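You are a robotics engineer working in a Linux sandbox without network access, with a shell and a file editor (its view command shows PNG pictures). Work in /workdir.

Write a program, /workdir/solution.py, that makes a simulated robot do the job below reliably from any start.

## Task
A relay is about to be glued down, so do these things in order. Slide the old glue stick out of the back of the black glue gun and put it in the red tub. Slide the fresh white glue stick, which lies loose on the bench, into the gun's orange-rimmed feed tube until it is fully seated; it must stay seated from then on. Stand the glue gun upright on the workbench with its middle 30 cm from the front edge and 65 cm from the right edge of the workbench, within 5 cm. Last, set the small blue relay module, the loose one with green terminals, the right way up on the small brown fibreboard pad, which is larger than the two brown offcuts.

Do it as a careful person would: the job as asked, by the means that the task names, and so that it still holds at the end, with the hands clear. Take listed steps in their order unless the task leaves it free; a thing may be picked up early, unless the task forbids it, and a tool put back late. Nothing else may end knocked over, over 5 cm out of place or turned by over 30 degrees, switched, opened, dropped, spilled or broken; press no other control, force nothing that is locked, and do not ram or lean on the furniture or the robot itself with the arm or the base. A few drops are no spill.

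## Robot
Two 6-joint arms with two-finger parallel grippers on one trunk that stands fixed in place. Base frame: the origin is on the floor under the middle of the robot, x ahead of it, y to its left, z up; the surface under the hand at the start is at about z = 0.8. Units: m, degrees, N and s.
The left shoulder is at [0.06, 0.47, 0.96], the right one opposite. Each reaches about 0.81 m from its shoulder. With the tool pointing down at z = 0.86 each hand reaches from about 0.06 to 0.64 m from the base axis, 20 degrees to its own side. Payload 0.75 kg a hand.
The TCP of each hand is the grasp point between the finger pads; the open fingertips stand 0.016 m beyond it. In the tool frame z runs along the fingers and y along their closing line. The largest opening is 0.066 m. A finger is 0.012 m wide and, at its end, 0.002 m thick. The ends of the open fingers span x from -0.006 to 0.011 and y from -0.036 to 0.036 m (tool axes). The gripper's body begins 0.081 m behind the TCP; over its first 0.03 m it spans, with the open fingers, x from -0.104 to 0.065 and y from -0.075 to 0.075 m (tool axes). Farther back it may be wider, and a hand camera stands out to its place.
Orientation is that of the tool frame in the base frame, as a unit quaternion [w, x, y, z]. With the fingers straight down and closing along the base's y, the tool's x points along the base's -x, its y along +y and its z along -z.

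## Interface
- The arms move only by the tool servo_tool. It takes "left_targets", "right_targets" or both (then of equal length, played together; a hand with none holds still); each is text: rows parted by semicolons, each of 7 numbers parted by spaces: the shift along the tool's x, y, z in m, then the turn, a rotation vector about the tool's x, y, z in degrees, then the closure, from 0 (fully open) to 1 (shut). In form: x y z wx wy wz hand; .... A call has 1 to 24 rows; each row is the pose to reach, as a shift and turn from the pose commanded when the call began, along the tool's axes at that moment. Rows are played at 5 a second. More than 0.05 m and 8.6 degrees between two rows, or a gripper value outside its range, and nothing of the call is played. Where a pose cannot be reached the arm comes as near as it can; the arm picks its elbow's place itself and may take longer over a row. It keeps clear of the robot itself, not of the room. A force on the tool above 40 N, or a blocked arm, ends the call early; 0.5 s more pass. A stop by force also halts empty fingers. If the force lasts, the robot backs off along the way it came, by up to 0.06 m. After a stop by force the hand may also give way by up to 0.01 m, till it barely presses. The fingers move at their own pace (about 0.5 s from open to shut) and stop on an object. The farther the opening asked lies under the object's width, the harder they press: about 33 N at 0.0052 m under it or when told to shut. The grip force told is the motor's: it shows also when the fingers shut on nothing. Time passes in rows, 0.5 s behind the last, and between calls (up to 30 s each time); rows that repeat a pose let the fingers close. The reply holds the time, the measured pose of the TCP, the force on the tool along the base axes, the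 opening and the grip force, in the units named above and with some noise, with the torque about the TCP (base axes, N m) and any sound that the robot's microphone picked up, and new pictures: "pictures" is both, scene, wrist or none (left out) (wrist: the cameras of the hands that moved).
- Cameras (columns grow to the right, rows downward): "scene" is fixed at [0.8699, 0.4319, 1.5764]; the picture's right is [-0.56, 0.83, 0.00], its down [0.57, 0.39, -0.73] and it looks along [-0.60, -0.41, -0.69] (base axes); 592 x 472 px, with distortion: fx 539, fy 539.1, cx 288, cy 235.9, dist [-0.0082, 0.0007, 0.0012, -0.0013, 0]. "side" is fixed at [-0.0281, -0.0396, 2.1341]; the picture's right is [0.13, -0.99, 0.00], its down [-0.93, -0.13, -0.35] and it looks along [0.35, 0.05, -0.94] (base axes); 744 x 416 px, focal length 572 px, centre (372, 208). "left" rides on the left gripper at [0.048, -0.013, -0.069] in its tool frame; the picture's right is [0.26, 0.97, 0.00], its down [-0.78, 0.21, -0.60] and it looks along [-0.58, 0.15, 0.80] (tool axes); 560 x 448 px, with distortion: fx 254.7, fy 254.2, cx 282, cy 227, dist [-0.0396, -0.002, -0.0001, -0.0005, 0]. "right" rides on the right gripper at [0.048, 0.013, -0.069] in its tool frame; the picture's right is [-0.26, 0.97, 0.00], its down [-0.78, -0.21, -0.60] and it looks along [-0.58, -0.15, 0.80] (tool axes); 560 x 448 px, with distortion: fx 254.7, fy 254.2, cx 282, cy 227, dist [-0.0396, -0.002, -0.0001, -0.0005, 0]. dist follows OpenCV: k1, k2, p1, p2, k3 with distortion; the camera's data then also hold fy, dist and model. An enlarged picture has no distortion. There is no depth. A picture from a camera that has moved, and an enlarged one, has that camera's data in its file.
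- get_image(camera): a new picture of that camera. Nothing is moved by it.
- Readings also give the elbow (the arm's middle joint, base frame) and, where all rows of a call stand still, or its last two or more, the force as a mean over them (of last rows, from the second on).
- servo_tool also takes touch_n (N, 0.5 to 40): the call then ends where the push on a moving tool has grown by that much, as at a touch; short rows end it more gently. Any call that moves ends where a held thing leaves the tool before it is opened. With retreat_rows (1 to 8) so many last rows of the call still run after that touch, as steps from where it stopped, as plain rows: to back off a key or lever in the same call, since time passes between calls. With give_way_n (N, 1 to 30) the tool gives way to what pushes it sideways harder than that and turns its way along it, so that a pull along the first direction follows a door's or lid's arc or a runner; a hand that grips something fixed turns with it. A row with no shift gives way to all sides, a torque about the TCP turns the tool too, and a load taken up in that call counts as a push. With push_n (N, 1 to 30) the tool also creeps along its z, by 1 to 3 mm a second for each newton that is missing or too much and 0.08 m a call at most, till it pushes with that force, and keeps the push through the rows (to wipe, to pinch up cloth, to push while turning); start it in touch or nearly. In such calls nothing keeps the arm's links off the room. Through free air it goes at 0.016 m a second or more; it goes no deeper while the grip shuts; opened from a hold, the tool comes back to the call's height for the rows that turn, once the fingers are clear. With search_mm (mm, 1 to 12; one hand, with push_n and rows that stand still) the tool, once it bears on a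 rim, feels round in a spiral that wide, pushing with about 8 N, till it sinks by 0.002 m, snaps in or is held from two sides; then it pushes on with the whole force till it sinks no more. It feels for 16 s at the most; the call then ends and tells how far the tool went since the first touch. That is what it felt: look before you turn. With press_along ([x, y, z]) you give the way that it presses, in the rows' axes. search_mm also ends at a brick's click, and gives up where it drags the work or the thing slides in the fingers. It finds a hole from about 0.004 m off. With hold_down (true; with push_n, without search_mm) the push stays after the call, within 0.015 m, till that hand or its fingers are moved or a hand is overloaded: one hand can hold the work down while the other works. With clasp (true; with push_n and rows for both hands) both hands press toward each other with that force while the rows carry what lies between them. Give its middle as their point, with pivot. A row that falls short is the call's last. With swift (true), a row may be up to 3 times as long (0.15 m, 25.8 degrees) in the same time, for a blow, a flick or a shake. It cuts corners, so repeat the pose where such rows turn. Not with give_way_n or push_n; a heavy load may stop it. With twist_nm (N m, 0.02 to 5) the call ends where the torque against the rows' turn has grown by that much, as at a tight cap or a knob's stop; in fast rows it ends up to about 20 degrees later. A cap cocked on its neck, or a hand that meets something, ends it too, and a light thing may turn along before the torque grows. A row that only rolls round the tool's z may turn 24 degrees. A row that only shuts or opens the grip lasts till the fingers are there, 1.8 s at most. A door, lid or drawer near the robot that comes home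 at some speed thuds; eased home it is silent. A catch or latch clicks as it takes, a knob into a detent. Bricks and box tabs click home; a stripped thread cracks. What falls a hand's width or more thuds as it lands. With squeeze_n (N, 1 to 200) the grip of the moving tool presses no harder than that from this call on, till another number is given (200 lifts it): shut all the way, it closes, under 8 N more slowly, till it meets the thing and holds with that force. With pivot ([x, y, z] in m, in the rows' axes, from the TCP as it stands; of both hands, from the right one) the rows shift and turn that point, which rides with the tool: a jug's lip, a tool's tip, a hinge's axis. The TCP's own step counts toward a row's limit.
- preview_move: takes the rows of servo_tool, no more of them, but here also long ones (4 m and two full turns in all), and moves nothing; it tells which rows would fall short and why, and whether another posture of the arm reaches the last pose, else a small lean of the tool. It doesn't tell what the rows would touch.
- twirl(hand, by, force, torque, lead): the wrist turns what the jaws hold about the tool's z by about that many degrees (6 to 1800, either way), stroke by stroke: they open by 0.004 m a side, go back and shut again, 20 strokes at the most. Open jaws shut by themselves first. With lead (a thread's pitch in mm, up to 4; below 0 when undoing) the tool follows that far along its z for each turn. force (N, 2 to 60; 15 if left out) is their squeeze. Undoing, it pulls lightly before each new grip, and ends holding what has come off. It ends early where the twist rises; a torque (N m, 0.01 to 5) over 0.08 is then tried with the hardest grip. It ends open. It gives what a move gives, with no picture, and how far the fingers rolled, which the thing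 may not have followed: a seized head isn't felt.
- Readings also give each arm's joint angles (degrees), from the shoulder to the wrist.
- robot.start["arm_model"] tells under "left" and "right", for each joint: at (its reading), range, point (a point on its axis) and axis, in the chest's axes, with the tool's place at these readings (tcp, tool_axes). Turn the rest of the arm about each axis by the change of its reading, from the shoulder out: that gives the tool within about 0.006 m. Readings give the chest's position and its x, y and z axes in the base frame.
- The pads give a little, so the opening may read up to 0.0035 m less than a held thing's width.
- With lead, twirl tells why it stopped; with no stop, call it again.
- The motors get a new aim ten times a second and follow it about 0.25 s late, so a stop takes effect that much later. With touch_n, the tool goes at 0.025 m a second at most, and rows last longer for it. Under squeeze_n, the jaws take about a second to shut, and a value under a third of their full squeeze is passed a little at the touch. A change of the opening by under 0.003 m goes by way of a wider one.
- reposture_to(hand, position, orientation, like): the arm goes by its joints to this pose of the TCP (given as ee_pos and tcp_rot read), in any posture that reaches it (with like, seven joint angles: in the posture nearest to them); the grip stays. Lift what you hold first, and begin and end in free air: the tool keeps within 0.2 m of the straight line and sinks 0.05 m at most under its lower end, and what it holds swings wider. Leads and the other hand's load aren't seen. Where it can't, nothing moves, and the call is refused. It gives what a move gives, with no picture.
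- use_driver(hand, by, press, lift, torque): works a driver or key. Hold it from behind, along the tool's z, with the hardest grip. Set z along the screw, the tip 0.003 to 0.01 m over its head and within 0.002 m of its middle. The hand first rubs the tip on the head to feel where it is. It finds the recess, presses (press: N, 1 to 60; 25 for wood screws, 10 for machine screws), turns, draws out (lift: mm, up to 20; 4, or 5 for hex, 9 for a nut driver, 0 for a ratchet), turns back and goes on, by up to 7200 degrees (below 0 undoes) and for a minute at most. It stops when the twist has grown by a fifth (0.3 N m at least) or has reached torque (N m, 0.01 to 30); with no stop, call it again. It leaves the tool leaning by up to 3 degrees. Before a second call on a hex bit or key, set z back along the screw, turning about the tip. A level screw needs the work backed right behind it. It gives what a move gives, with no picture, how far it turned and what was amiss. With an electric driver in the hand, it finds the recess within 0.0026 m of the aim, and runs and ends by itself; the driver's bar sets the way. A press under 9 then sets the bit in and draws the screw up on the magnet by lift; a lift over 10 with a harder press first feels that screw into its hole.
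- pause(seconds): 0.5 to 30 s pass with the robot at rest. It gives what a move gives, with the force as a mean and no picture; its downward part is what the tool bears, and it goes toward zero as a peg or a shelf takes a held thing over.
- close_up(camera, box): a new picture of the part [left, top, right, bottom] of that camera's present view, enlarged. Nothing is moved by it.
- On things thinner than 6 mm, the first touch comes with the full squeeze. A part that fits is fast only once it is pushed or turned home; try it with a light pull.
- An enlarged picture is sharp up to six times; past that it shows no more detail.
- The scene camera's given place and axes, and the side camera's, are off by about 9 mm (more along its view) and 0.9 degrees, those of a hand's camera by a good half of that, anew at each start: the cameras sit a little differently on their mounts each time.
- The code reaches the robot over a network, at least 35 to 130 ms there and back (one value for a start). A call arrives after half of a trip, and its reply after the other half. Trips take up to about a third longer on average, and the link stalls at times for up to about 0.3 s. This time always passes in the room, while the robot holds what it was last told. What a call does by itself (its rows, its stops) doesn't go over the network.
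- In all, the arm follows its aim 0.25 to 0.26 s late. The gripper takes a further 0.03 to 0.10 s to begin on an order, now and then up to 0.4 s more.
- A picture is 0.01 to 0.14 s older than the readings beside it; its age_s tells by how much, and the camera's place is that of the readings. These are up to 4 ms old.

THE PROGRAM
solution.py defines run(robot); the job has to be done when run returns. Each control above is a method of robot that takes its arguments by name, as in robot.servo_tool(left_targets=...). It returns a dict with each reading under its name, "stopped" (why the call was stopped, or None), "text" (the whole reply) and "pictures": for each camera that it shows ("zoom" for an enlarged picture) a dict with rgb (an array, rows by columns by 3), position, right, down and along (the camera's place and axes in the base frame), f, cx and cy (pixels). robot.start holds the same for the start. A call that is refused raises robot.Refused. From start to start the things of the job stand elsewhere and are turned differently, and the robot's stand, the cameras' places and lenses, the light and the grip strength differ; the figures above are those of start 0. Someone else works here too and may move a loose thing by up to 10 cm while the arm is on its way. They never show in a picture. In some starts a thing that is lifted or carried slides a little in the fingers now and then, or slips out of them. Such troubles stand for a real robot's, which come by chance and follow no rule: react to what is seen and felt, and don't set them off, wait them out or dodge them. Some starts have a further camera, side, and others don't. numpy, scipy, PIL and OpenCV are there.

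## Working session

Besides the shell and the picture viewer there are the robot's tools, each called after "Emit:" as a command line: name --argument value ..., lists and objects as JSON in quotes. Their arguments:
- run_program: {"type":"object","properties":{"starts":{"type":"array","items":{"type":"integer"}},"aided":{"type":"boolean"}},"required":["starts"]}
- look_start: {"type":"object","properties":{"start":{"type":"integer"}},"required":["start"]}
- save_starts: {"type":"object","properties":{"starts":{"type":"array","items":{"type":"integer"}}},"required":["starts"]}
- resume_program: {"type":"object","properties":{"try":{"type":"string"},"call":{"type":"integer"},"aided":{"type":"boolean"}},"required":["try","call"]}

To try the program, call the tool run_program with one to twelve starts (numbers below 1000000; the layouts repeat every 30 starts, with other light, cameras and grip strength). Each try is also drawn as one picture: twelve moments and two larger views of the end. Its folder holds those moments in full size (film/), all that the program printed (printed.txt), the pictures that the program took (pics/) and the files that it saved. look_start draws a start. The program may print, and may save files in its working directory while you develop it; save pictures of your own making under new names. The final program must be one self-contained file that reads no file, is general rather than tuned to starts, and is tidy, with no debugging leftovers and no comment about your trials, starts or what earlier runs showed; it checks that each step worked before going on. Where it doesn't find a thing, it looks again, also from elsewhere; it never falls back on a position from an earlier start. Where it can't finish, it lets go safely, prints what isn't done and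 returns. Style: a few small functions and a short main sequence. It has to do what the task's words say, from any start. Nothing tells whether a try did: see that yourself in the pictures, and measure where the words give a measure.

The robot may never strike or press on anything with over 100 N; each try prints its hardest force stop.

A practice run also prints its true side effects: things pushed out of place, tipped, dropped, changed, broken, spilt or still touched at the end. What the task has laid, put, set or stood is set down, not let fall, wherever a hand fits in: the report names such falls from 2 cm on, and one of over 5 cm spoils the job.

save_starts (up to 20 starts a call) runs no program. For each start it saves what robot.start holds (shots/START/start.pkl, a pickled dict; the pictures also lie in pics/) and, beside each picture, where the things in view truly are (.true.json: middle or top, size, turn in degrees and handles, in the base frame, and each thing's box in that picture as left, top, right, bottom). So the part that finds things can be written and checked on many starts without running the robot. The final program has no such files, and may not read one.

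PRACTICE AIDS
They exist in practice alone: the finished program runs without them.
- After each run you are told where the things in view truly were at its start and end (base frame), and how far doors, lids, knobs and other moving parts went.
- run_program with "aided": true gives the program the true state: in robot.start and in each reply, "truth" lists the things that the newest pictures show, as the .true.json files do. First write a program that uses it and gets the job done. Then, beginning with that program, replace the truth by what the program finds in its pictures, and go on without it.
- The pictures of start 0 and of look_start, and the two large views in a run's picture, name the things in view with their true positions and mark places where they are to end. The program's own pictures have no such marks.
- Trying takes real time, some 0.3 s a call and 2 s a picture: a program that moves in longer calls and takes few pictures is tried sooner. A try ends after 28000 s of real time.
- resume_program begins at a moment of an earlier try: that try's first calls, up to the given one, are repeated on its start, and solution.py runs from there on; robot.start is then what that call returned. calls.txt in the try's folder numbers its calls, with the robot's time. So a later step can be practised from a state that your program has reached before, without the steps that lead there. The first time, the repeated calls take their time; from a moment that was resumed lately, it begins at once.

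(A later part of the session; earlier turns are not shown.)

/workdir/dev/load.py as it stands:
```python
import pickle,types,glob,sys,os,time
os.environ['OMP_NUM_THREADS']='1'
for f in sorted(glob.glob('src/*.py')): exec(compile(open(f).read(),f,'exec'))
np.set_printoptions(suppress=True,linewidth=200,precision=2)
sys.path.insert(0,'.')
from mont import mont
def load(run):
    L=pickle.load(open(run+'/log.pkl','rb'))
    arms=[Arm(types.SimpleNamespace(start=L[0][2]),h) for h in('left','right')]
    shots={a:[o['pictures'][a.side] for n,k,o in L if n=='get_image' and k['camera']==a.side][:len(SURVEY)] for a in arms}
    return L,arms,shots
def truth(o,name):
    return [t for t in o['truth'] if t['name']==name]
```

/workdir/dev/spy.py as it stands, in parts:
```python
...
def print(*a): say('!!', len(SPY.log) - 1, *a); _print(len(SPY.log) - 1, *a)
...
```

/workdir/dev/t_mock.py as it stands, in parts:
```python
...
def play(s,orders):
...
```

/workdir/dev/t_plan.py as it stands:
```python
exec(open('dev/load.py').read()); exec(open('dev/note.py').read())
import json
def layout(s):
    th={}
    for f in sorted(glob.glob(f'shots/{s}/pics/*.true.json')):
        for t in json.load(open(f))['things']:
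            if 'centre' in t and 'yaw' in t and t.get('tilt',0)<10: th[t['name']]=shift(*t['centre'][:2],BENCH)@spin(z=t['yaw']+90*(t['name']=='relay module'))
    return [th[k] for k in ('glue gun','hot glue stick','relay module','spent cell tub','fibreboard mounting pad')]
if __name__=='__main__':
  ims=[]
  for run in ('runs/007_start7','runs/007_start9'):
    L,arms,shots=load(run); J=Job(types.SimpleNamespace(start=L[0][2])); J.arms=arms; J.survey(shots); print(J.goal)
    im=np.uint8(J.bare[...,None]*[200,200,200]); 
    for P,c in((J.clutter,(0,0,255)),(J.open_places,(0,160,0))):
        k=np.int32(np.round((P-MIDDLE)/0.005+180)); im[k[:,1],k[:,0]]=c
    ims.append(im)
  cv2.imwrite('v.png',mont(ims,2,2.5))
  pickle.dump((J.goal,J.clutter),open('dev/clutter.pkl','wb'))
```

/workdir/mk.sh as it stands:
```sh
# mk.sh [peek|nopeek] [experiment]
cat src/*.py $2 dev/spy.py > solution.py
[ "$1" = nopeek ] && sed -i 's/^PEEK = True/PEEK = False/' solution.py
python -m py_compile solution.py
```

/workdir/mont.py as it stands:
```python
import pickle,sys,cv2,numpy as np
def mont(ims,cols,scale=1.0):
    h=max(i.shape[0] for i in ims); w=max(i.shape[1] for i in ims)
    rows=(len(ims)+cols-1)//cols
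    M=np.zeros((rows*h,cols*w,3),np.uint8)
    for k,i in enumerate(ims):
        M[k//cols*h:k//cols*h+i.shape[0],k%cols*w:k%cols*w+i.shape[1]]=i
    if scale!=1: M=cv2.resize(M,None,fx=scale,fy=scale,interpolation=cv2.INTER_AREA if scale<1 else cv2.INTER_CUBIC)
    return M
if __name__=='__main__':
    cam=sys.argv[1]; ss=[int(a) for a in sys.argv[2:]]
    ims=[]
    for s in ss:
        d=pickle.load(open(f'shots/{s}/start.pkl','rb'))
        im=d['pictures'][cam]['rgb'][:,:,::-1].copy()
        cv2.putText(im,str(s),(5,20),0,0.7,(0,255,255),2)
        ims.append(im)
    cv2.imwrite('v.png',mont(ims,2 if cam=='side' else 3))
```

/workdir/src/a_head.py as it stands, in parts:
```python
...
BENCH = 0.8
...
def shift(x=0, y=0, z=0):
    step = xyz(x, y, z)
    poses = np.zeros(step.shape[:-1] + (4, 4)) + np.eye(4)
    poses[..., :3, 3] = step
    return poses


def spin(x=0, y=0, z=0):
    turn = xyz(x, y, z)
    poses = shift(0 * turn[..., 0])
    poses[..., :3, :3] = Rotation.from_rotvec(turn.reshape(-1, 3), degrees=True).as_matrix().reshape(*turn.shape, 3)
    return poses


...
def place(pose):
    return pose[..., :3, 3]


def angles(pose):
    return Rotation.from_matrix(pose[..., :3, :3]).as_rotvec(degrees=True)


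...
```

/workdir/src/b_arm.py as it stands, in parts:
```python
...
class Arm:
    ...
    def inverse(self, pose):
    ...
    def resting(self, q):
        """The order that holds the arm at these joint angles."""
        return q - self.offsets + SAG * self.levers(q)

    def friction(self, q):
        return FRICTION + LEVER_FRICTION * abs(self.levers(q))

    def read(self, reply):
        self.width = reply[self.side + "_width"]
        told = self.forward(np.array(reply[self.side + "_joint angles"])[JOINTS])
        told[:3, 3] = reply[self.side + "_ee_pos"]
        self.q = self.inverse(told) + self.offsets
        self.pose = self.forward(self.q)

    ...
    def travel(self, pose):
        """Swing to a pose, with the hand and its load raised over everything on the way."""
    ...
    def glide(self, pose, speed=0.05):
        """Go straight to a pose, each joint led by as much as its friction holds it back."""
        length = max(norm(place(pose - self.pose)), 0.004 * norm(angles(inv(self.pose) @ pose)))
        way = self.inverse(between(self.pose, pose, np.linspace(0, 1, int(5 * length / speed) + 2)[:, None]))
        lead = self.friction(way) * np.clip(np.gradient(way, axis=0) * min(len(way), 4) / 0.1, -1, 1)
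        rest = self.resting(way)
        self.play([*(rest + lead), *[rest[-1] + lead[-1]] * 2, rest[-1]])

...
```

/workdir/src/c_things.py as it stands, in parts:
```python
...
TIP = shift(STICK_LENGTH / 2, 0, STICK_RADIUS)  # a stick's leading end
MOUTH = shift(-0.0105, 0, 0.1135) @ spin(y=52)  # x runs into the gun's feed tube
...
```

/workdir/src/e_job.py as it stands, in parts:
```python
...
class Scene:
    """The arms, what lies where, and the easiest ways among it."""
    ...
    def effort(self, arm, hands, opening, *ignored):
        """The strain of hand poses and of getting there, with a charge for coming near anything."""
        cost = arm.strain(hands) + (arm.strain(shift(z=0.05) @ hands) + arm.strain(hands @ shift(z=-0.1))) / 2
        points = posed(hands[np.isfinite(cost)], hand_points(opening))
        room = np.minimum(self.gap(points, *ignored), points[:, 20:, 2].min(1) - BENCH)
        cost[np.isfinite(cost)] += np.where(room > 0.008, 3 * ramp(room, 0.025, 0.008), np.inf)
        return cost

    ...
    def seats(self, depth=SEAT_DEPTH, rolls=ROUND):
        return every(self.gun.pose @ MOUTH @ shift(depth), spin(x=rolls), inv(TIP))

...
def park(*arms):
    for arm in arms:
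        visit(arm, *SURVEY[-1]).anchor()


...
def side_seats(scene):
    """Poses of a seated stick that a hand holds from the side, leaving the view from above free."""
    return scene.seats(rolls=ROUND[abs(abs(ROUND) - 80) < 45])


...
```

```bash
cd /workdir && cat dev/x_ring.py; cat runs/016_start4/say.txt | head -70; cat dev/t_mock.py
```

```text
def run(robot):
    scene = Scene(robot); arm = scene.arms[0]
    park(*scene.arms)
    q0 = np.array([34, 31.5, 92.7, 111.5, 49.3, -94.])
    arm.travel(arm.forward(q0)); np.set_printoptions(precision=2)
    def show(w):
        out = [arm.q - q0]
        for t in (0.5, 0.6, 0.7):
            arm.read(robot.pause(seconds=t)); out.append(arm.q - q0)
        say(w, *[o[[0,1,2,3,4]] for o in out])
    show('start')
    for shape in ([1, 1, 1, 1, 0], [.35, .7, 1, 1, 1, .6, .3, 0]):
        for way in ([1, 1, 1], [-1, -1, -1], [1, -1, 1], [-1, 1, -1], [1,0,0], [-1,0,0]):
            way = np.r_[way, 0, 0, 0]
            rest = np.r_[arm.resting(arm.q)[:3], arm.order[3:]] + 0.1 * way
            arm.play([rest + s * 1.1 * way * arm.friction(arm.q) for s in shape]); show(way[:3])
    for rep in range(3):
        a = arm.forward(q0); d = np.array([-0.6, 0.15, -0.79])
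        arm.glide(shift(*-0.02 * d) @ a, 0.02)
        for s in (0, 0.004, 0.008, 0.012):
            arm.glide(shift(*s * d) @ a, 0.01); e = place(arm.pose - a) - s * d
            arm.read(robot.pause(seconds=1)); say('glide', s, e * 1000, (place(arm.pose - a) - s * d) * 1000, arm.q - arm.inverse(shift(*s * d) @ a))
start [-0.02 -1.49  0.6   0.17  0.15] [-0.02 -1.46  0.52  0.05  0.1 ] [-0.01 -1.42  0.48  0.14  0.13] [-0.   -1.41  0.44  0.12  0.11]
[1 1 1] [ 0.12 -1.33  0.88  0.5   0.14] [ 0.13 -1.35  0.85  0.47  0.12] [ 0.16 -1.38  0.87  0.56  0.03] [ 0.2  -1.39  0.88  0.59  0.  ]
[-1 -1 -1] [ 0.12 -2.02  0.75 -0.32  0.04] [ 0.1  -2.02  0.74 -0.35  0.05] [ 0.09 -2.03  0.75 -0.35  0.06] [ 0.08 -2.03  0.72 -0.38  0.06]
[ 1 -1  1] [ 0.17 -2.67  0.94 -0.15  0.01] [ 0.16 -2.66  0.93 -0.07  0.06] [ 0.16 -2.67  0.92 -0.09  0.05] [ 0.15 -2.66  0.9  -0.11  0.05]
[-1  1 -1] [ 0.16 -2.62  0.71 -0.24 -0.07] [ 0.16 -2.63  0.72 -0.16 -0.03] [ 0.13 -2.59  0.57 -0.27 -0.05] [ 0.14 -2.59  0.52 -0.31 -0.08]
[1 0 0] [ 0.44 -2.69  0.66  0.28 -0.2 ] [ 0.41 -2.71  0.63  0.12 -0.2 ] [ 0.41 -2.73  0.59  0.07 -0.22] [ 0.4  -2.72  0.51  0.01 -0.24]
[-1  0  0] [ 0.26 -2.75  0.58 -0.11 -0.15] [ 0.26 -2.77  0.57 -0.13 -0.16] [ 0.26 -2.79  0.59 -0.13 -0.17] [ 0.26 -2.81  0.58 -0.15 -0.18]
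[1 1 1] [ 0.34 -2.61  0.73 -0.11  0.02] [ 0.34 -2.6   0.7  -0.04  0.05] [ 0.37 -2.68  0.73 -0.07 -0.09] [ 0.37 -2.69  0.74  0.01 -0.06]
[-1 -1 -1] [ 0.21 -2.96  0.27 -0.19 -0.  ] [ 0.21 -2.97  0.27 -0.2  -0.01] [ 0.2  -2.98  0.23 -0.24 -0.02] [ 0.19 -2.95  0.23 -0.15  0.03]
[ 1 -1  1] [ 0.24 -3.2   0.28  0.14  0.04] [ 0.25 -3.23  0.3   0.14  0.03] [ 0.25 -3.23  0.3   0.14  0.03] [ 0.25 -3.25  0.29  0.11  0.02]
[-1  1 -1] [ 0.04 -3.14 -0.16 -0.43  0.01] [ 0.03 -3.15 -0.14 -0.43  0.02] [ 0.04 -3.18 -0.13 -0.43  0.01] [ 0.04 -3.19 -0.13 -0.44  0.  ]
[1 0 0] [ 0.16 -3.18 -0.1  -0.14  0.08] [ 0.17 -3.2  -0.13 -0.17  0.05] [ 0.13 -3.22 -0.16 -0.24  0.06] [ 0.12 -3.22 -0.18 -0.17  0.1 ]
[-1  0  0] [ 0.02 -3.26 -0.23  0.26  0.03] [ 0.01 -3.28 -0.19  0.27  0.04] [ 0.   -3.27 -0.15  0.38  0.1 ] [ 0.04 -3.32 -0.09  0.5   0.01]
glide 0 [ 0.11 -0.06  2.3 ] [0.11 0.04 2.6 ] [ 0.03 -0.29  0.04  0.1  -0.17 -0.01]
glide 0.004 [0.31 0.04 1.16] [0.41 0.14 1.26] [-0.04 -0.07 -0.07 -0.01  0.03 -0.13]
glide 0.008 [0.51 0.14 1.52] [0.51 0.24 1.72] [-0.1  -0.06 -0.2  -0.29  0.14  0.23]
glide 0.012 [-0.79 -0.56  0.78] [-0.69 -0.66  1.08] [ 0.07 -0.05 -0.05 -0.01  0.11  0.11]
glide 0 [ 0.41 -0.26  3.2 ] [ 0.61 -0.26  3.5 ] [-0.   -0.25 -0.23 -0.16 -0.13  0.09]
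glide 0.004 [ 0.41 -0.16  1.26] [ 0.31 -0.16  1.36] [ 0.01 -0.1  -0.09 -0.02 -0.09 -0.03]
glide 0.008 [ 0.21  0.14 -0.48] [ 0.11  0.14 -0.18] [ 0.03 -0.06  0.1   0.12 -0.16 -0.03]
glide 0.012 [-0.49 -0.06  0.38] [-0.39 -0.06  0.78] [ 0.01 -0.1   0.02 -0.08  0.02  0.04]
glide 0 [0.01 0.34 3.  ] [0.01 0.34 3.1 ] [-0.09 -0.23 -0.11 -0.22  0.19  0.26]
glide 0.004 [0.11 0.74 0.46] [0.11 0.74 0.66] [-0.08 -0.1   0.12  0.09  0.11 -0.04]
glide 0.008 [0.81 0.14 1.52] [0.81 0.14 1.62] [ 0.   -0.11  0.03  0.45 -0.07 -0.14]
glide 0.012 [0.61 0.14 0.78] [0.71 0.14 1.08] [-0.02 -0.05 -0.02  0.24 -0.03 -0.01]
__name__='x'; exec(open('dev/t_plan.py').read())
g0,c0,o0=pickle.load(open('dev/cl.pkl','rb'))
LOG=[];DUMP=[];OUT=[]
def say(*a):
    if a[0]=='watch cost': OUT.append(f'W{a[1]:.0f}/{a[3]:.1f}')
    if a[0]=='closed': OUT.append(f'{a[1][:3].upper()}{a[2][0]}{a[3]:.0f}{"_" if a[4] else "^"}')
    if a[0]=='direct': OUT.append(f'(d{a[1]:.0f},s{a[3]:.0f})')
def note(*a): pass
peek=note
def play(s,orders):
    orders=np.array(orders); P=s.forward(np.vstack([s.order,orders])); st=inv(P[:-1])@P[1:]
    if norm(place(st),axis=1).max()>0.05 or norm(angles(st),axis=1).max()>8.6: OUT.append(f'ROW!{norm(place(st),axis=1).max():.3f},{norm(angles(st),axis=1).max():.1f}')
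    if (orders<s.limits[0]).any() or (orders>s.limits[1]).any() or orders[:,4].min()<8 or orders[:,2].min()<25: OUT.append(f'LIM!{sys._getframe(2).f_code.co_name}{orders.min(0).round()}{orders.max(0).round()}')
    s.order=orders[-1]; q=orders.copy()
    for _ in range(4): q=orders-SAG*s.levers(q)
    s.q=q[-1]; s.pose=s.forward(s.q); s.width=s.load.grip.width if s.load else (1-s.closure)*FULL_OPENING
    B=s.body(q); d=cKDTree(s.other.body(s.other.q)).query(B)[0].min()
    if d<0.05: OUT.append(f'ARM!{d:.3f}')
    if sys._getframe(1).f_code.co_name=='travel':
        g=S.gap(B,s.load,None).min()
        if g<0.015 or B[...,2].min()<BENCH+0.015: OUT.append(f'GAP!{sys._getframe(2).f_code.co_name}{g:.3f},{B[...,2].min():.3f}')
Arm.play=play; Arm.anchor=lambda s:None; Arm.shoot=lambda s:None; Arm.zoom=lambda *a:None
Arm.view=lambda s,p:types.SimpleNamespace(sample=lambda *a:np.ones(2))
Thing.spot=lambda s,*a:(1,s.pose); sighted=lambda v,a,*r:a
_sd=stick_depth
def stick_depth(scene): _sd(scene); return DEPTHS.pop(0)
start=pickle.load(open('shots/0/start.pkl','rb'))
for s in map(int,sys.argv[1:]):
    S=Scene(types.SimpleNamespace(start=start)); OUT.clear(); t=time.time(); DEPTHS=[SEAT_DEPTH,0,SEAT_DEPTH,SEAT_DEPTH]
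    for th,p in zip((S.gun,S.fresh,S.relay,S.tub,S.pad),layout(s)): th.pose=p
    S.goal=place(S.gun.pose)-(0.109,0.131,0); S.clutter=c0+S.goal-g0
    S.top=sheet(shift(*S.goal-(0.3,0.65,0)), np.arange(0.02, 0.6, 0.01), np.arange(0.02, 1.2, 0.01))[::2,::2].reshape(-1,3)
    try:
        park(*S.arms)
        for step in (fetch_gun, discard_old, feed_fresh, stand_gun, set_relay, check_seat):
            while not step(S): pass
            if step is fetch_gun: OUT.append(f'{place(S.gun.pose)[:2]}{bearing(S.gun.pose[:,0])%360:.0f}')
        let_go(S)
    except Trouble as e: OUT.append('TROUBLE '+str(e))
    print(s,*OUT,f'{time.time()-t:.0f}s',flush=True)
```

```bash
cd /workdir && cat > dev/x_creep.py <<'EOF'
def run(robot):
    scene = Scene(robot); park(*scene.arms); R = []
    scene.gun.pose = shift(0.42, 0.02, BENCH) @ spin(z=165)
    scene.things = [scene.gun]; scene.clutter = np.array([[2., 0, 0]])
    rng = np.random.default_rng(int(robot.start['left_ee_pos'][0] * 1e4))
    for arm in scene.arms:
        g = scene.fresh.grip; goals = side_seats(scene)
        cost = scene.effort(arm, goals @ g.poses[:, None], g.opening) + g.costs[:, None]
        for k in rng.choice(np.argsort(cost, None)[:60], 1):
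            i, j = np.unravel_index(k, cost.shape); held = inv(g.poses[i]); roll = angles(inv(scene.gun.pose @ MOUTH) @ goals[j])[0]
            hand = lambda d: scene.seats(d, roll)[0] @ inv(held)
            tip = lambda: place(inv(scene.gun.pose @ MOUTH) @ arm.pose @ held @ TIP)
            miss = lambda d: place(hand(d) @ held @ TIP - arm.pose @ held @ TIP)
            arm.travel(shift(z=0.06) @ hand(-0.04)); base = scene.gun.pose; scene.gun.pose = shift(z=0.04) @ base
            for rep in range(3):
                for mode in 'ABCD':
                    arm.glide(hand(-0.03), 0.03); arm.glide(hand(-0.022), 0.02); arm.read(robot.pause(seconds=3))
                    bias = np.zeros(3); out = []
                    step = 0.004 if mode in 'AB' else 0.002
                    for d in np.arange(-0.022 + step, 0.0061, step):
                        if mode in 'AC':
                            arm.glide(shift(*bias) @ hand(d), 0.01)
                        else:
                            q1 = arm.inverse(shift(*bias) @ hand(d)); way = arm.inverse(hand(d + 0.004)) - arm.inverse(hand(d))
                            o = arm.resting(q1) + arm.friction(q1) * np.clip(way / 0.1, -1, 1)
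                            arm.play(np.linspace(arm.order, o, 5)[1:])
                        bias += 0.4 * miss(d); out.append(tip() - (d, 0, 0))
                    R.append((arm.side, mode, np.array(out), arm.q))
            scene.gun.pose = base
        park(arm)
    _pk.dump(R, open('creep.pkl', 'wb'))
EOF
sh mk.sh nopeek dev/x_creep.py
```

```text
(no output)
```

Emit:
run_program --starts '[2,4,5]' --aided true

```text
start 2: the program ran to its end; ended at 657 s after 334 calls; force stops 0; side effects: none; picture: runs/017_start2/film.png
truly, at the start (base frame, m): hot glue stick middle [0.621, 0.046, 0.904], turned 113.0 degrees; spent cell tub middle [0.312, -0.344, 0.82], turned -142.0 degrees; hot glue stick middle [0.309, -0.018, 0.804], turned 147.0 degrees; glue gun feed tube top [0.608, 0.075, 0.866], turned -96.0 degrees; glue gun middle [0.619, 0.051, 0.86], turned 113.0 degrees; workbench middle [0.67, 0.16, 0.4], turned -90.0 degrees; relay module middle [0.303, -0.147, 0.808], turned -106.0 degrees; fibreboard mounting pad middle [0.421, 0.189, 0.803], turned 91.0 degrees; fan test button middle [0.538, 0.198, 0.825], slid to -0.0 (shut 0.0, open 0.002); speed dial middle [0.538, 0.255, 0.829], turned to 0.0 degrees (shut 0.0, open 240.0); charge switch middle [0.538, 0.305, 0.824], turned to -12.0 degrees (shut -12.0, open 12.0); red motor wire middle [0.607, 0.193, 0.838]; glue gun trigger middle [0.618, 0.052, 0.839], turned to -0.0 degrees (shut 0.0, open 16.0); battery board middle [0.59, 0.235, 0.822], turned -90.0 degrees; black battery wire middle [0.626, 0.197, 0.831]; black current sensor link wire middle [0.612, 0.19, 0.81]
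truly, at the end (base frame, m): hot glue stick middle [0.621, 0.046, 0.904], turned 113.0 degrees; spent cell tub middle [0.312, -0.344, 0.82], turned -142.0 degrees; hot glue stick middle [0.309, -0.018, 0.804], turned 147.0 degrees; glue gun feed tube top [0.608, 0.075, 0.866], turned -96.0 degrees; glue gun middle [0.619, 0.051, 0.86], turned 113.0 degrees; workbench middle [0.67, 0.16, 0.4], turned -90.0 degrees; relay module middle [0.303, -0.147, 0.808], turned -106.0 degrees; fibreboard mounting pad middle [0.421, 0.189, 0.803], turned 91.0 degrees; cap middle [0.365, -0.55, 0.929], turned -90.0 degrees; bottle of rinse water middle [0.365, -0.55, 0.868], turned -90.0 degrees; flux cleaning toothbrush middle [0.275, -0.6, 0.808], turned -82.0 degrees; lab beaker middle [0.38, -0.655, 0.847], turned -90.0 degrees; fibreboard offcut middle [0.53, 0.5, 0.801], turned -20.0 degrees; load switch middle [0.538, 0.35, 0.824], turned to -12.0 degrees (shut -12.0, open 12.0); charge switch middle [0.538, 0.305, 0.824], turned to -12.0 degrees (shut -12.0, open 12.0); speed dial middle [0.538, 0.255, 0.829], turned to 0.0 degrees (shut 0.0, open 240.0)
truly, parts that move: fan test button slides from 0 (shut) to 2 (open) mm: -0 at the start, -0 to -0 on the way, -0 at the end; speed dial turns from 0 (shut) to 240 (open) degrees: 0 at the start, 0 to 0 on the way, 0 at the end; charge switch turns from -12 (shut) to 12 (open) degrees: -12 at the start, -12 to -12 on the way, -12 at the end; glue gun trigger turns from 0 (shut) to 16 (open) degrees: -0 at the start, -0 to -0 on the way, -0 at the end; test button slides from 0 (shut) to 2 (open) mm: -0 at the start, -0 to -0 on the way, -0 at the end; load switch turns from -12 (shut) to 12 (open) degrees: -12 at the start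, -12 to -12 on the way, -12 at the end

start 4: the program ran to its end; ended at 656 s after 336 calls; force stops 0; side effects: none; picture: runs/017_start4/film.png
truly, at the start (base frame, m): hot glue stick middle [0.621, 0.096, 0.904], turned 113.0 degrees; spent cell tub middle [0.361, -0.151, 0.82], turned -176.0 degrees; hot glue stick middle [0.46, 0.026, 0.804], turned -44.0 degrees; glue gun feed tube top [0.608, 0.125, 0.866], turned -96.0 degrees; glue gun middle [0.619, 0.101, 0.86], turned 113.0 degrees; workbench middle [0.67, 0.21, 0.4], turned -90.0 degrees; relay module middle [0.297, 0.076, 0.808], turned 143.0 degrees; fibreboard mounting pad middle [0.416, 0.149, 0.803], turned -150.0 degrees; fan test button middle [0.538, 0.248, 0.825], slid to -0.0 (shut 0.0, open 0.002); test button middle [0.566, -0.239, 0.823], slid to -0.0 (shut 0.0, open 0.002); speed dial middle [0.538, 0.305, 0.829], turned to 0.0 degrees (shut 0.0, open 240.0); cell tester middle [0.579, -0.21, 0.815], turned -90.0 degrees; glue gun trigger middle [0.618, 0.102, 0.839], turned to -0.0 degrees (shut 0.0, open 16.0); red motor wire middle [0.607, 0.243, 0.838]; charge switch middle [0.538, 0.355, 0.824], turned to -12.0 degrees (shut -12.0, open 12.0); lithium cell with the torn sleeve middle [0.626, 0.176, 0.814], turned 92.0 degrees
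truly, at the end (base frame, m): hot glue stick middle [0.621, 0.096, 0.904], turned 113.0 degrees; spent cell tub middle [0.361, -0.151, 0.82], turned -176.0 degrees; hot glue stick middle [0.46, 0.026, 0.804], turned -44.0 degrees; glue gun feed tube top [0.608, 0.125, 0.866], turned -96.0 degrees; glue gun middle [0.619, 0.101, 0.86], turned 113.0 degrees; workbench middle [0.67, 0.21, 0.4], turned -90.0 degrees; relay module middle [0.297, 0.076, 0.808], turned 143.0 degrees; fibreboard mounting pad middle [0.416, 0.149, 0.803], turned -150.0 degrees; cap middle [0.365, -0.5, 0.929], turned -90.0 degrees; bottle of rinse water middle [0.365, -0.5, 0.868], turned -90.0 degrees; flux cleaning toothbrush middle [0.275, -0.55, 0.808], turned -82.0 degrees; lab beaker middle [0.38, -0.605, 0.847], turned -90.0 degrees; load switch middle [0.538, 0.4, 0.824], turned to -12.0 degrees (shut -12.0, open 12.0); charge switch middle [0.538, 0.355, 0.824], turned to -12.0 degrees (shut -12.0, open 12.0); fibreboard offcut middle [0.53, 0.55, 0.801], turned -20.0 degrees; speed dial middle [0.538, 0.305, 0.829], turned to 0.0 degrees (shut 0.0, open 240.0)
truly, parts that move: fan test button slides from 0 (shut) to 2 (open) mm: -0 at the start, -0 to -0 on the way, -0 at the end; test button slides from 0 (shut) to 2 (open) mm: -0 at the start, -0 to -0 on the way, -0 at the end; speed dial turns from 0 (shut) to 240 (open) degrees: 0 at the start, 0 to 0 on the way, 0 at the end; glue gun trigger turns from 0 (shut) to 16 (open) degrees: -0 at the start, -0 to -0 on the way, -0 at the end; charge switch turns from -12 (shut) to 12 (open) degrees: -12 at the start, -12 to -12 on the way, -12 at the end; load switch turns from -12 (shut) to 12 (open) degrees: -12 at the start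, -12 to -12 on the way, -12 at the end

start 5: the program ran to its end; ended at 628 s after 334 calls; force stops 0; side effects: none; picture: runs/017_start5/film.png
truly, at the start (base frame, m): hot glue stick middle [0.621, 0.146, 0.904], turned 113.0 degrees; spent cell tub middle [0.404, -0.166, 0.82], turned 87.0 degrees; hot glue stick middle [0.417, -0.008, 0.804], turned 135.0 degrees; glue gun feed tube top [0.608, 0.175, 0.866], turned -96.0 degrees; glue gun middle [0.619, 0.151, 0.86], turned 113.0 degrees; workbench middle [0.67, 0.26, 0.4], turned -90.0 degrees; relay module middle [0.354, 0.102, 0.808], turned -73.0 degrees; fibreboard mounting pad middle [0.376, 0.266, 0.803], turned 55.0 degrees; fan test button middle [0.538, 0.298, 0.825], slid to -0.0 (shut 0.0, open 0.002); speed dial middle [0.538, 0.355, 0.829], turned to 0.0 degrees (shut 0.0, open 240.0); charge switch middle [0.538, 0.405, 0.824], turned to -12.0 degrees (shut -12.0, open 12.0); red motor wire middle [0.608, 0.293, 0.838]; battery board middle [0.59, 0.335, 0.822], turned -90.0 degrees; load switch middle [0.538, 0.45, 0.824], turned to -12.0 degrees (shut -12.0, open 12.0); black battery wire middle [0.626, 0.297, 0.831]; black current sensor link wire middle [0.612, 0.29, 0.81]
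truly, at the end (base frame, m): hot glue stick middle [0.621, 0.146, 0.904], turned 113.0 degrees; spent cell tub middle [0.404, -0.166, 0.82], turned 87.0 degrees; hot glue stick middle [0.417, -0.008, 0.804], turned 135.0 degrees; glue gun feed tube top [0.608, 0.175, 0.866], turned -96.0 degrees; glue gun middle [0.619, 0.151, 0.86], turned 113.0 degrees; workbench middle [0.67, 0.26, 0.4], turned -90.0 degrees; relay module middle [0.354, 0.102, 0.808], turned -73.0 degrees; fibreboard mounting pad middle [0.376, 0.266, 0.803], turned 55.0 degrees; cap middle [0.365, -0.45, 0.929], turned -90.0 degrees; bottle of rinse water middle [0.365, -0.45, 0.868], turned -90.0 degrees; lab beaker middle [0.38, -0.555, 0.847], turned -90.0 degrees; flux cleaning toothbrush middle [0.275, -0.5, 0.808], turned -82.0 degrees; load switch middle [0.538, 0.45, 0.824], turned to -12.0 degrees (shut -12.0, open 12.0); charge switch middle [0.538, 0.405, 0.824], turned to -12.0 degrees (shut -12.0, open 12.0); speed dial middle [0.538, 0.355, 0.829], turned to 0.0 degrees (shut 0.0, open 240.0); fibreboard offcut middle [0.53, 0.6, 0.801], turned -20.0 degrees
truly, parts that move: fan test button slides from 0 (shut) to 2 (open) mm: -0 at the start, -0 to -0 on the way, -0 at the end; speed dial turns from 0 (shut) to 240 (open) degrees: 0 at the start, 0 to 0 on the way, 0 at the end; charge switch turns from -12 (shut) to 12 (open) degrees: -12 at the start, -12 to -12 on the way, -12 at the end; load switch turns from -12 (shut) to 12 (open) degrees: -12 at the start, -12 to -12 on the way, -12 at the end; test button slides from 0 (shut) to 2 (open) mm: -0 at the start, -0 to -0 on the way, -0 at the end; tester bay spring slides from -2 (shut) to 1 (open) mm: -1.6 at the start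, -1.6 to -1.6 on the way, -1.6 at the end; glue gun trigger turns from 0 (shut) to 16 (open) degrees: -0 at the start, -0 to -0 on the way, -0 at the end
```

```bash
cd /workdir && cat > dev/t_creep.py <<'EOF'
import pickle,glob,sys,numpy as np
np.set_printoptions(suppress=True,linewidth=200,precision=2)
R=[r for f in glob.glob(f'runs/{sys.argv[1]}_start*/creep.pkl') for r in pickle.load(open(f,'rb'))]
for m in sorted({r[1] for r in R}):
    E=np.array([r[2] for r in R if r[1]==m])*1000
    L=np.linalg.norm(E[...,1:],axis=-1)
    print(m,len(E),'rms',np.sqrt((L**2).mean(0)),'p<0.7',(L<0.7).mean(0))
    h=E.shape[1]//2
    print('   mean',E[:,h:].mean((0,1)),'std',E[:,h:].std((0,1)),'lag1',[np.corrcoef(E[:,h:-1,k].ravel(),E[:,h+1:,k].ravel())[0,1].round(2) for k in range(3)])
EOF
python dev/t_creep.py 017
```

```text
A 18 rms [1.23 1.3  1.18 1.14 1.36 1.02 1.08] p<0.7 [0.17 0.33 0.44 0.39 0.28 0.44 0.44]
   mean [-0.19  0.06  0.13] std [1.28 0.62 0.96] lag1 [np.float64(-0.38), np.float64(-0.14), np.float64(-0.51)]
B 18 rms [2.08 1.59 1.35 0.9  0.79 0.72 0.73] p<0.7 [0.06 0.17 0.39 0.5  0.5  0.61 0.56]
   mean [-0.53  0.04  0.18] std [1.11 0.49 0.59] lag1 [np.float64(0.4), np.float64(0.07), np.float64(0.53)]
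C 18 rms [1.24 1.13 1.16 1.   1.34 1.15 1.37 1.15 1.06 1.   1.4  1.14 1.27 1.13] p<0.7 [0.17 0.44 0.39 0.56 0.39 0.33 0.22 0.22 0.44 0.39 0.44 0.33 0.28 0.28]
   mean [-0.02 -0.04 -0.06] std [1.66 0.66 0.96] lag1 [np.float64(-0.39), np.float64(-0.13), np.float64(-0.45)]
D 18 rms [1.86 1.48 1.23 1.07 0.99 0.84 0.7  0.71 0.89 0.76 0.77 0.85 0.7  0.59] p<0.7 [0.28 0.11 0.17 0.33 0.39 0.56 0.72 0.61 0.5  0.61 0.61 0.61 0.72 0.72]
   mean [ 0.08 -0.02 -0.13] std [0.99 0.45 0.59] lag1 [np.float64(0.31), np.float64(0.13), np.float64(0.51)]
```

```bash
cd /workdir && grep -h "^down" runs/015_start*/say.txt; cat > /tmp/a.py <<'EOF'
exec(open('dev/load.py').read())
M=(spin(z=165)@MOUTH)[:3,:3]
for f in sorted(glob.glob('runs/017_start*/creep.pkl')):
  for r in pickle.load(open(f,'rb')):
    if r[1] in 'AB':
        E=r[2]@M.T*1000; bias=-0.4*np.vstack([[0,0,0],np.cumsum(E,0)[:-1]])
        print(f[9:15],r[0][0],r[1],'open-loop z',(E-bias)[:,2].round(1),'x',(E-bias)[:,0].round(1))
EOF
python /tmp/a.py
```

```text
down 0.0059 [-0.4  1.  -0.1]
down 0.0348 [ 2.1  0.4 30.7]
down 0.0396 [-0.3  1.2 -0.5]
down 0.0059 [-0.6 -0.1 -3.4]
down 0.0054 [-0.  -0.6 -0.5]
down 0.039 [ 0.6 -0.  -3.2]
down 0.0058 [ 0.2 -0.8 -1.9]
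down 0.0059 [-0.6  1.5 -0.1]
down 0.0389 [-0.2  0.5 -1.5]
down 0.0059 [-0.3 -1.  -3.4]
down 0.0055 [ 0.5 -1.8 -0.3]
down 0.0394 [-0.1  0.2 -1. ]
down 0.0058 [-0.3  0.1 -2.9]
down 0.0059 [ 0.1  0.  -0.6]
down 0.0389 [ 0.4  0.3 -1.4]
down 0.0059 [1.1 1.1 0.5]
start2 l A open-loop z [ 1.2  4.9 -0.1  1.4  4.2  0.9  5.1] x [ 0.5  0.1 -0.6  0.7 -1.2  0.5  1.4]
start2 l B open-loop z [5.  4.5 6.9 6.7 7.9 9.8 8.5] x [-0.3 -0.7 -0.4 -0.3  0.   1.6  0.2]
start2 l A open-loop z [1.  4.8 1.2 0.7 5.4 2.1 0.9] x [ 0.1  0.3 -0.5  0.4 -0.1  1.1  1.1]
start2 l B open-loop z [4.9 5.8 7.8 8.1 6.7 7.8 8.4] x [-0.7 -0.9  1.1  0.8  0.   0.9  1.8]
start2 l A open-loop z [ 1.7 -0.4  3.2  0.8  2.2  1.6 -0. ] x [ 0.8  0.2 -0.2  0.7  0.6 -0.5 -0.3]
start2 l B open-loop z [ 5.6  7.6  9.9 10.5 12.3 11.3 11.4] x [-1.3 -0.8 -0.1  0.4  1.3  1.2 -0. ]
start2 r A open-loop z [ 1.3  2.1  0.7  2.7 -1.6  1.9 -0.1] x [ 0.3  0.2  0.7  0.1 -0.6 -0.8 -0.1]
start2 r B open-loop z [2.6 2.5 2.8 2.7 2.3 3.5 1.1] x [ 0.3  0.1  0.3  0.  -0.   0.2 -0. ]
start2 r A open-loop z [-0.3  2.2 -1.5  3.3 -1.1  2.3  3.8] x [-0.3  0.3  1.6 -0.   0.3  1.3  0.7]
start2 r B open-loop z [2.6 5.4 5.2 5.9 6.2 5.5 7.8] x [-0.5  0.4  0.1  0.6  0.6 -0.1  1.2]
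start2 r A open-loop z [-2.   1.7  3.   2.1  1.3  4.2 -1.5] x [ 0.5  0.3  1.2  0.9 -0.1  1.2 -0.4]
start2 r B open-loop z [3.2 3.5 4.2 3.2 4.7 4.9 2.9] x [ 0.6  1.2  0.2 -0.5  0.8  1.2  0.4]
start4 l A open-loop z [ 2.3  1.2  0.6 -0.   1.5  1.1  1.2] x [-0.4  0.4 -0.  -0.  -0.4 -0.5 -0.5]
start4 l B open-loop z [-0.1  1.1  1.7  1.6  1.4  1.2  1.3] x [-1.7 -1.3 -0.8 -0.8 -0.6 -0.7 -0.8]
start4 l A open-loop z [-1.3  1.3  1.5 -0.7  1.1 -0.7  0.5] x [ 0.2 -0.5  1.2  0.4  0.1 -0.3 -0.3]
start4 l B open-loop z [-0.2  1.1  0.8  0.5  0.5  1.5  1.7] x [ 0.6 -0.   0.2 -0.1  0.1 -0.5 -0.1]
start4 l A open-loop z [-0.5  0.5  0.5  1.2  1.2  2.2  2. ] x [ 0.3 -0.2 -0.4 -0.6 -0.4 -0.1  0.1]
start4 l B open-loop z [0.8 0.7 0.9 1.4 1.3 1.3 1.7] x [ 0.2 -1.   0.1 -0.4 -0.3 -0.4 -0.2]
start4 r A open-loop z [0.1 1.7 1.4 2.1 2.2 1.8 0.3] x [-0.9  0.9  0.   0.3 -0.7  1.  -0.2]
start4 r B open-loop z [1.7 2.7 3.4 2.  1.8 1.1 0.9] x [0.1 0.3 0.3 0.4 0.4 0.7 0.5]
start4 r A open-loop z [-0.4 -1.   0.9  1.2  0.6  1.6  1.6] x [-0.1 -2.6 -0.2 -0.2  0.   0.2 -0.6]
start4 r B open-loop z [3.9 3.7 2.6 3.1 1.3 0.5 1.4] x [ 0.3  0.6  0.4  0.3 -0.4 -0.1  0.8]
start4 r A open-loop z [0.7 1.9 0.6 0.5 0.1 0.4 1.2] x [-0.9 -0.1 -1.2 -0.9 -0.7 -0.2 -0.4]
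start4 r B open-loop z [2.  2.8 2.4 1.3 1.2 0.5 1.3] x [-0.1  0.2  0.8  0.5  0.5  0.4  0.8]
start5 l A open-loop z [ 0.6  1.5  2.4  1.1 -0.2  2.6  1.7] x [-0.2  0.5 -0.2  0.4 -0.1  0.5  0.2]
start5 l B open-loop z [1.8 1.3 1.7 2.8 1.4 2.  1.8] x [-0.9 -1.  -1.3 -0.1 -0.5  0.1  0.2]
start5 l A open-loop z [1.2 1.7 1.2 2.9 2.  1.  0.2] x [ 0.1 -0.5  0.7  0.5  0.  -0.5 -0.9]
start5 l B open-loop z [2.4 1.1 1.4 2.8 2.  1.7 1.8] x [ 0.8  0.2 -0.3  0.6 -0.2 -0.4  0.2]
start5 l A open-loop z [ 0.9  0.3 -1.7  1.5  0.6  1.  -0. ] x [ 0.7 -0.4 -0.8 -0.8 -0.4 -0.7 -0.8]
start5 l B open-loop z [1.4 2.  2.3 1.6 1.7 1.6 2.2] x [-0.2 -0.2  0.1 -0.5  0.4  0.4  0.4]
start5 r A open-loop z [1.9 1.8 1.5 2.2 0.9 1.7 2.2] x [ 0.4  0.1 -0.1  0.6  0.6  0.5 -0.5]
start5 r B open-loop z [1.4 1.6 3.3 2.8 2.3 2.4 2.7] x [ 0.4 -0.4 -0.2  0.2 -0.6  0.5 -0.1]
start5 r A open-loop z [ 1.2  2.   1.4  2.5 -0.2  1.4  1.5] x [-1.2 -0.4  0.2  0.1  0.1  0.3  0.6]
start5 r B open-loop z [2.9 1.2 2.5 2.7 1.1 2.2 1.5] x [ 0.3 -0.4  0.2 -0.1 -0.  -0.2  0.2]
start5 r A open-loop z [ 1.2  0.7  2.1  0.1  0.3 -0.5  2.5] x [ 0.2  0.1 -0.5 -0.1 -0.5 -0.8  0. ]
start5 r B open-loop z [2.1 1.7 2.3 2.  2.3 2.3 2.6] x [-0.7 -0.3 -0.1 -0.3 -0.2 -0.   0.3]
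```

```bash
cd /workdir && cat > /tmp/a.py <<'EOF'
exec(open('dev/load.py').read())
L=pickle.load(open('runs/015_start4/log.pkl','rb'))
for i in range(152,166):
    n,k,o=L[i]
    if 'left_ee_pos' in o: print(i,n,o['left_ee_pos'],o['left_wrist_force'],o['left_width'],o['left_joint angles'], (k.get('left_targets') or '').split(';')[-1])
for f in sorted(glob.glob('runs/01[57]_start*/log.pkl')):
    L=pickle.load(open(f,'rb'))
    F=np.array([[norm(o[s+'_wrist_force']) for s in ('left','right')] for n,k,o in L if 'left_ee_pos' in o])
    print(f,np.percentile(F,[50,90,99,100],axis=0).T)
EOF
python /tmp/a.py
```

```text
152 servo_tool [0.2833, 0.1664, 1.008] [9.0, -14.1, 1.3] 0.0659 [57.6, 8.5, 0.0, 89.8, -7.5, 88.7, 119.7] -0.050352 0.130814 -0.018971 -25.663413 -2.630774 -11.483830 0.000000
154 reposture_to [0.2832, 0.1667, 1.008] [8.1, -13.3, 1.1] 0.0659 [57.6, 8.5, 0.0, 89.8, -7.5, 88.8, 119.7] 
155 servo_tool [0.3041, 0.2078, 0.9318] [-2.4, 1.7, 3.3] 0.0659 [51.0, 7.3, 0.0, 106.3, -7.4, 70.8, 117.4] -0.027219 -0.003553 0.096285 0.018697 0.859999 -1.358847 0.000000
157 servo_tool [0.3039, 0.2082, 0.9306] [2.0, -1.5, 3.8] 0.0235 [51.0, 7.5, 0.0, 106.4, -7.5, 70.8, 117.4] 0.000000 -0.000000 0.000000 -0.000000 -0.000000 -0.000000 0.636364
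158 servo_tool [0.3369, 0.2463, 0.8399] [-2.6, 3.4, -2.4] 0.0235 [43.3, 16.2, 0.0, 114.2, -9.6, 54.2, 113.3] -0.036326 -0.016505 0.090745 0.255807 -0.303812 -0.603443 0.636364
159 servo_tool [0.3392, 0.2494, 0.8171] [-5.3, 3.9, 13.3] 0.0219 [42.8, 19.0, 0.0, 115.4, -10.4, 50.1, 113.8] -0.000282 -0.000936 0.028577 0.022409 -0.156991 -0.160760 0.636364
161 servo_tool [0.3397, 0.2488, 0.8173] [3.3, -2.4, 0.0] 0.0159 [42.9, 18.9, 0.0, 115.4, -10.6, 49.8, 113.8] -0.000000 -0.000000 0.000000 0.000000 0.000000 0.000000 1.000000
162 reposture_to [0.3397, 0.2487, 0.8173] [2.4, -3.3, -1.2] 0.0165 [42.8, 18.9, 0.0, 115.4, -10.5, 49.8, 113.8] 
163 reposture_to [0.3396, 0.2487, 0.8173] [1.6, -2.1, -0.2] 0.0165 [42.8, 18.9, 0.0, 115.4, -10.5, 49.8, 113.8] 
164 reposture_to [0.3394, 0.2487, 0.8173] [-4.0, 3.2, -1.4] 0.0165 [42.8, 18.9, 0.0, 115.4, -10.4, 49.9, 113.7] 
165 servo_tool [0.34, 0.2482, 0.8174] [6.0, -6.3, 0.2] 0.0059 [42.8, 18.9, 0.0, 115.4, -10.4, 49.6, 113.7] 0.000219 0.000230 -0.000025 -0.169285 0.101214 -0.128199 1.000000
runs/015_start1/log.pkl [[ 3.5  17.37 22.36 22.45]
 [ 2.5  11.44 19.59 21.76]]
runs/015_start2/log.pkl [[ 3.72 12.77 21.81 25.6 ]
 [ 2.21 15.75 22.48 24.76]]
runs/015_start3/log.pkl [[ 4.29 12.8  19.57 21.96]
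 [ 2.82  9.65 19.21 23.23]]
runs/015_start4/log.pkl [[ 5.   15.36 20.18 23.46]
 [ 2.16  7.2  16.73 21.54]]
runs/015_start5/log.pkl [[ 5.14 14.53 20.87 22.59]
 [ 2.16  8.56 20.16 21.47]]
runs/015_start6/log.pkl [[ 5.4  15.98 22.25 25.07]
 [ 1.79  7.34 19.49 23.41]]
runs/017_start2/log.pkl [[ 1.64 15.33 20.47 21.1 ]
 [ 1.67 21.11 24.26 25.41]]
runs/017_start4/log.pkl [[ 1.97 26.82 29.05 29.8 ]
 [ 2.41  6.39 12.2  14.43]]
runs/017_start5/log.pkl [[ 2.38 22.77 24.25 24.71]
 [ 1.74 25.15 27.33 27.77]]
```

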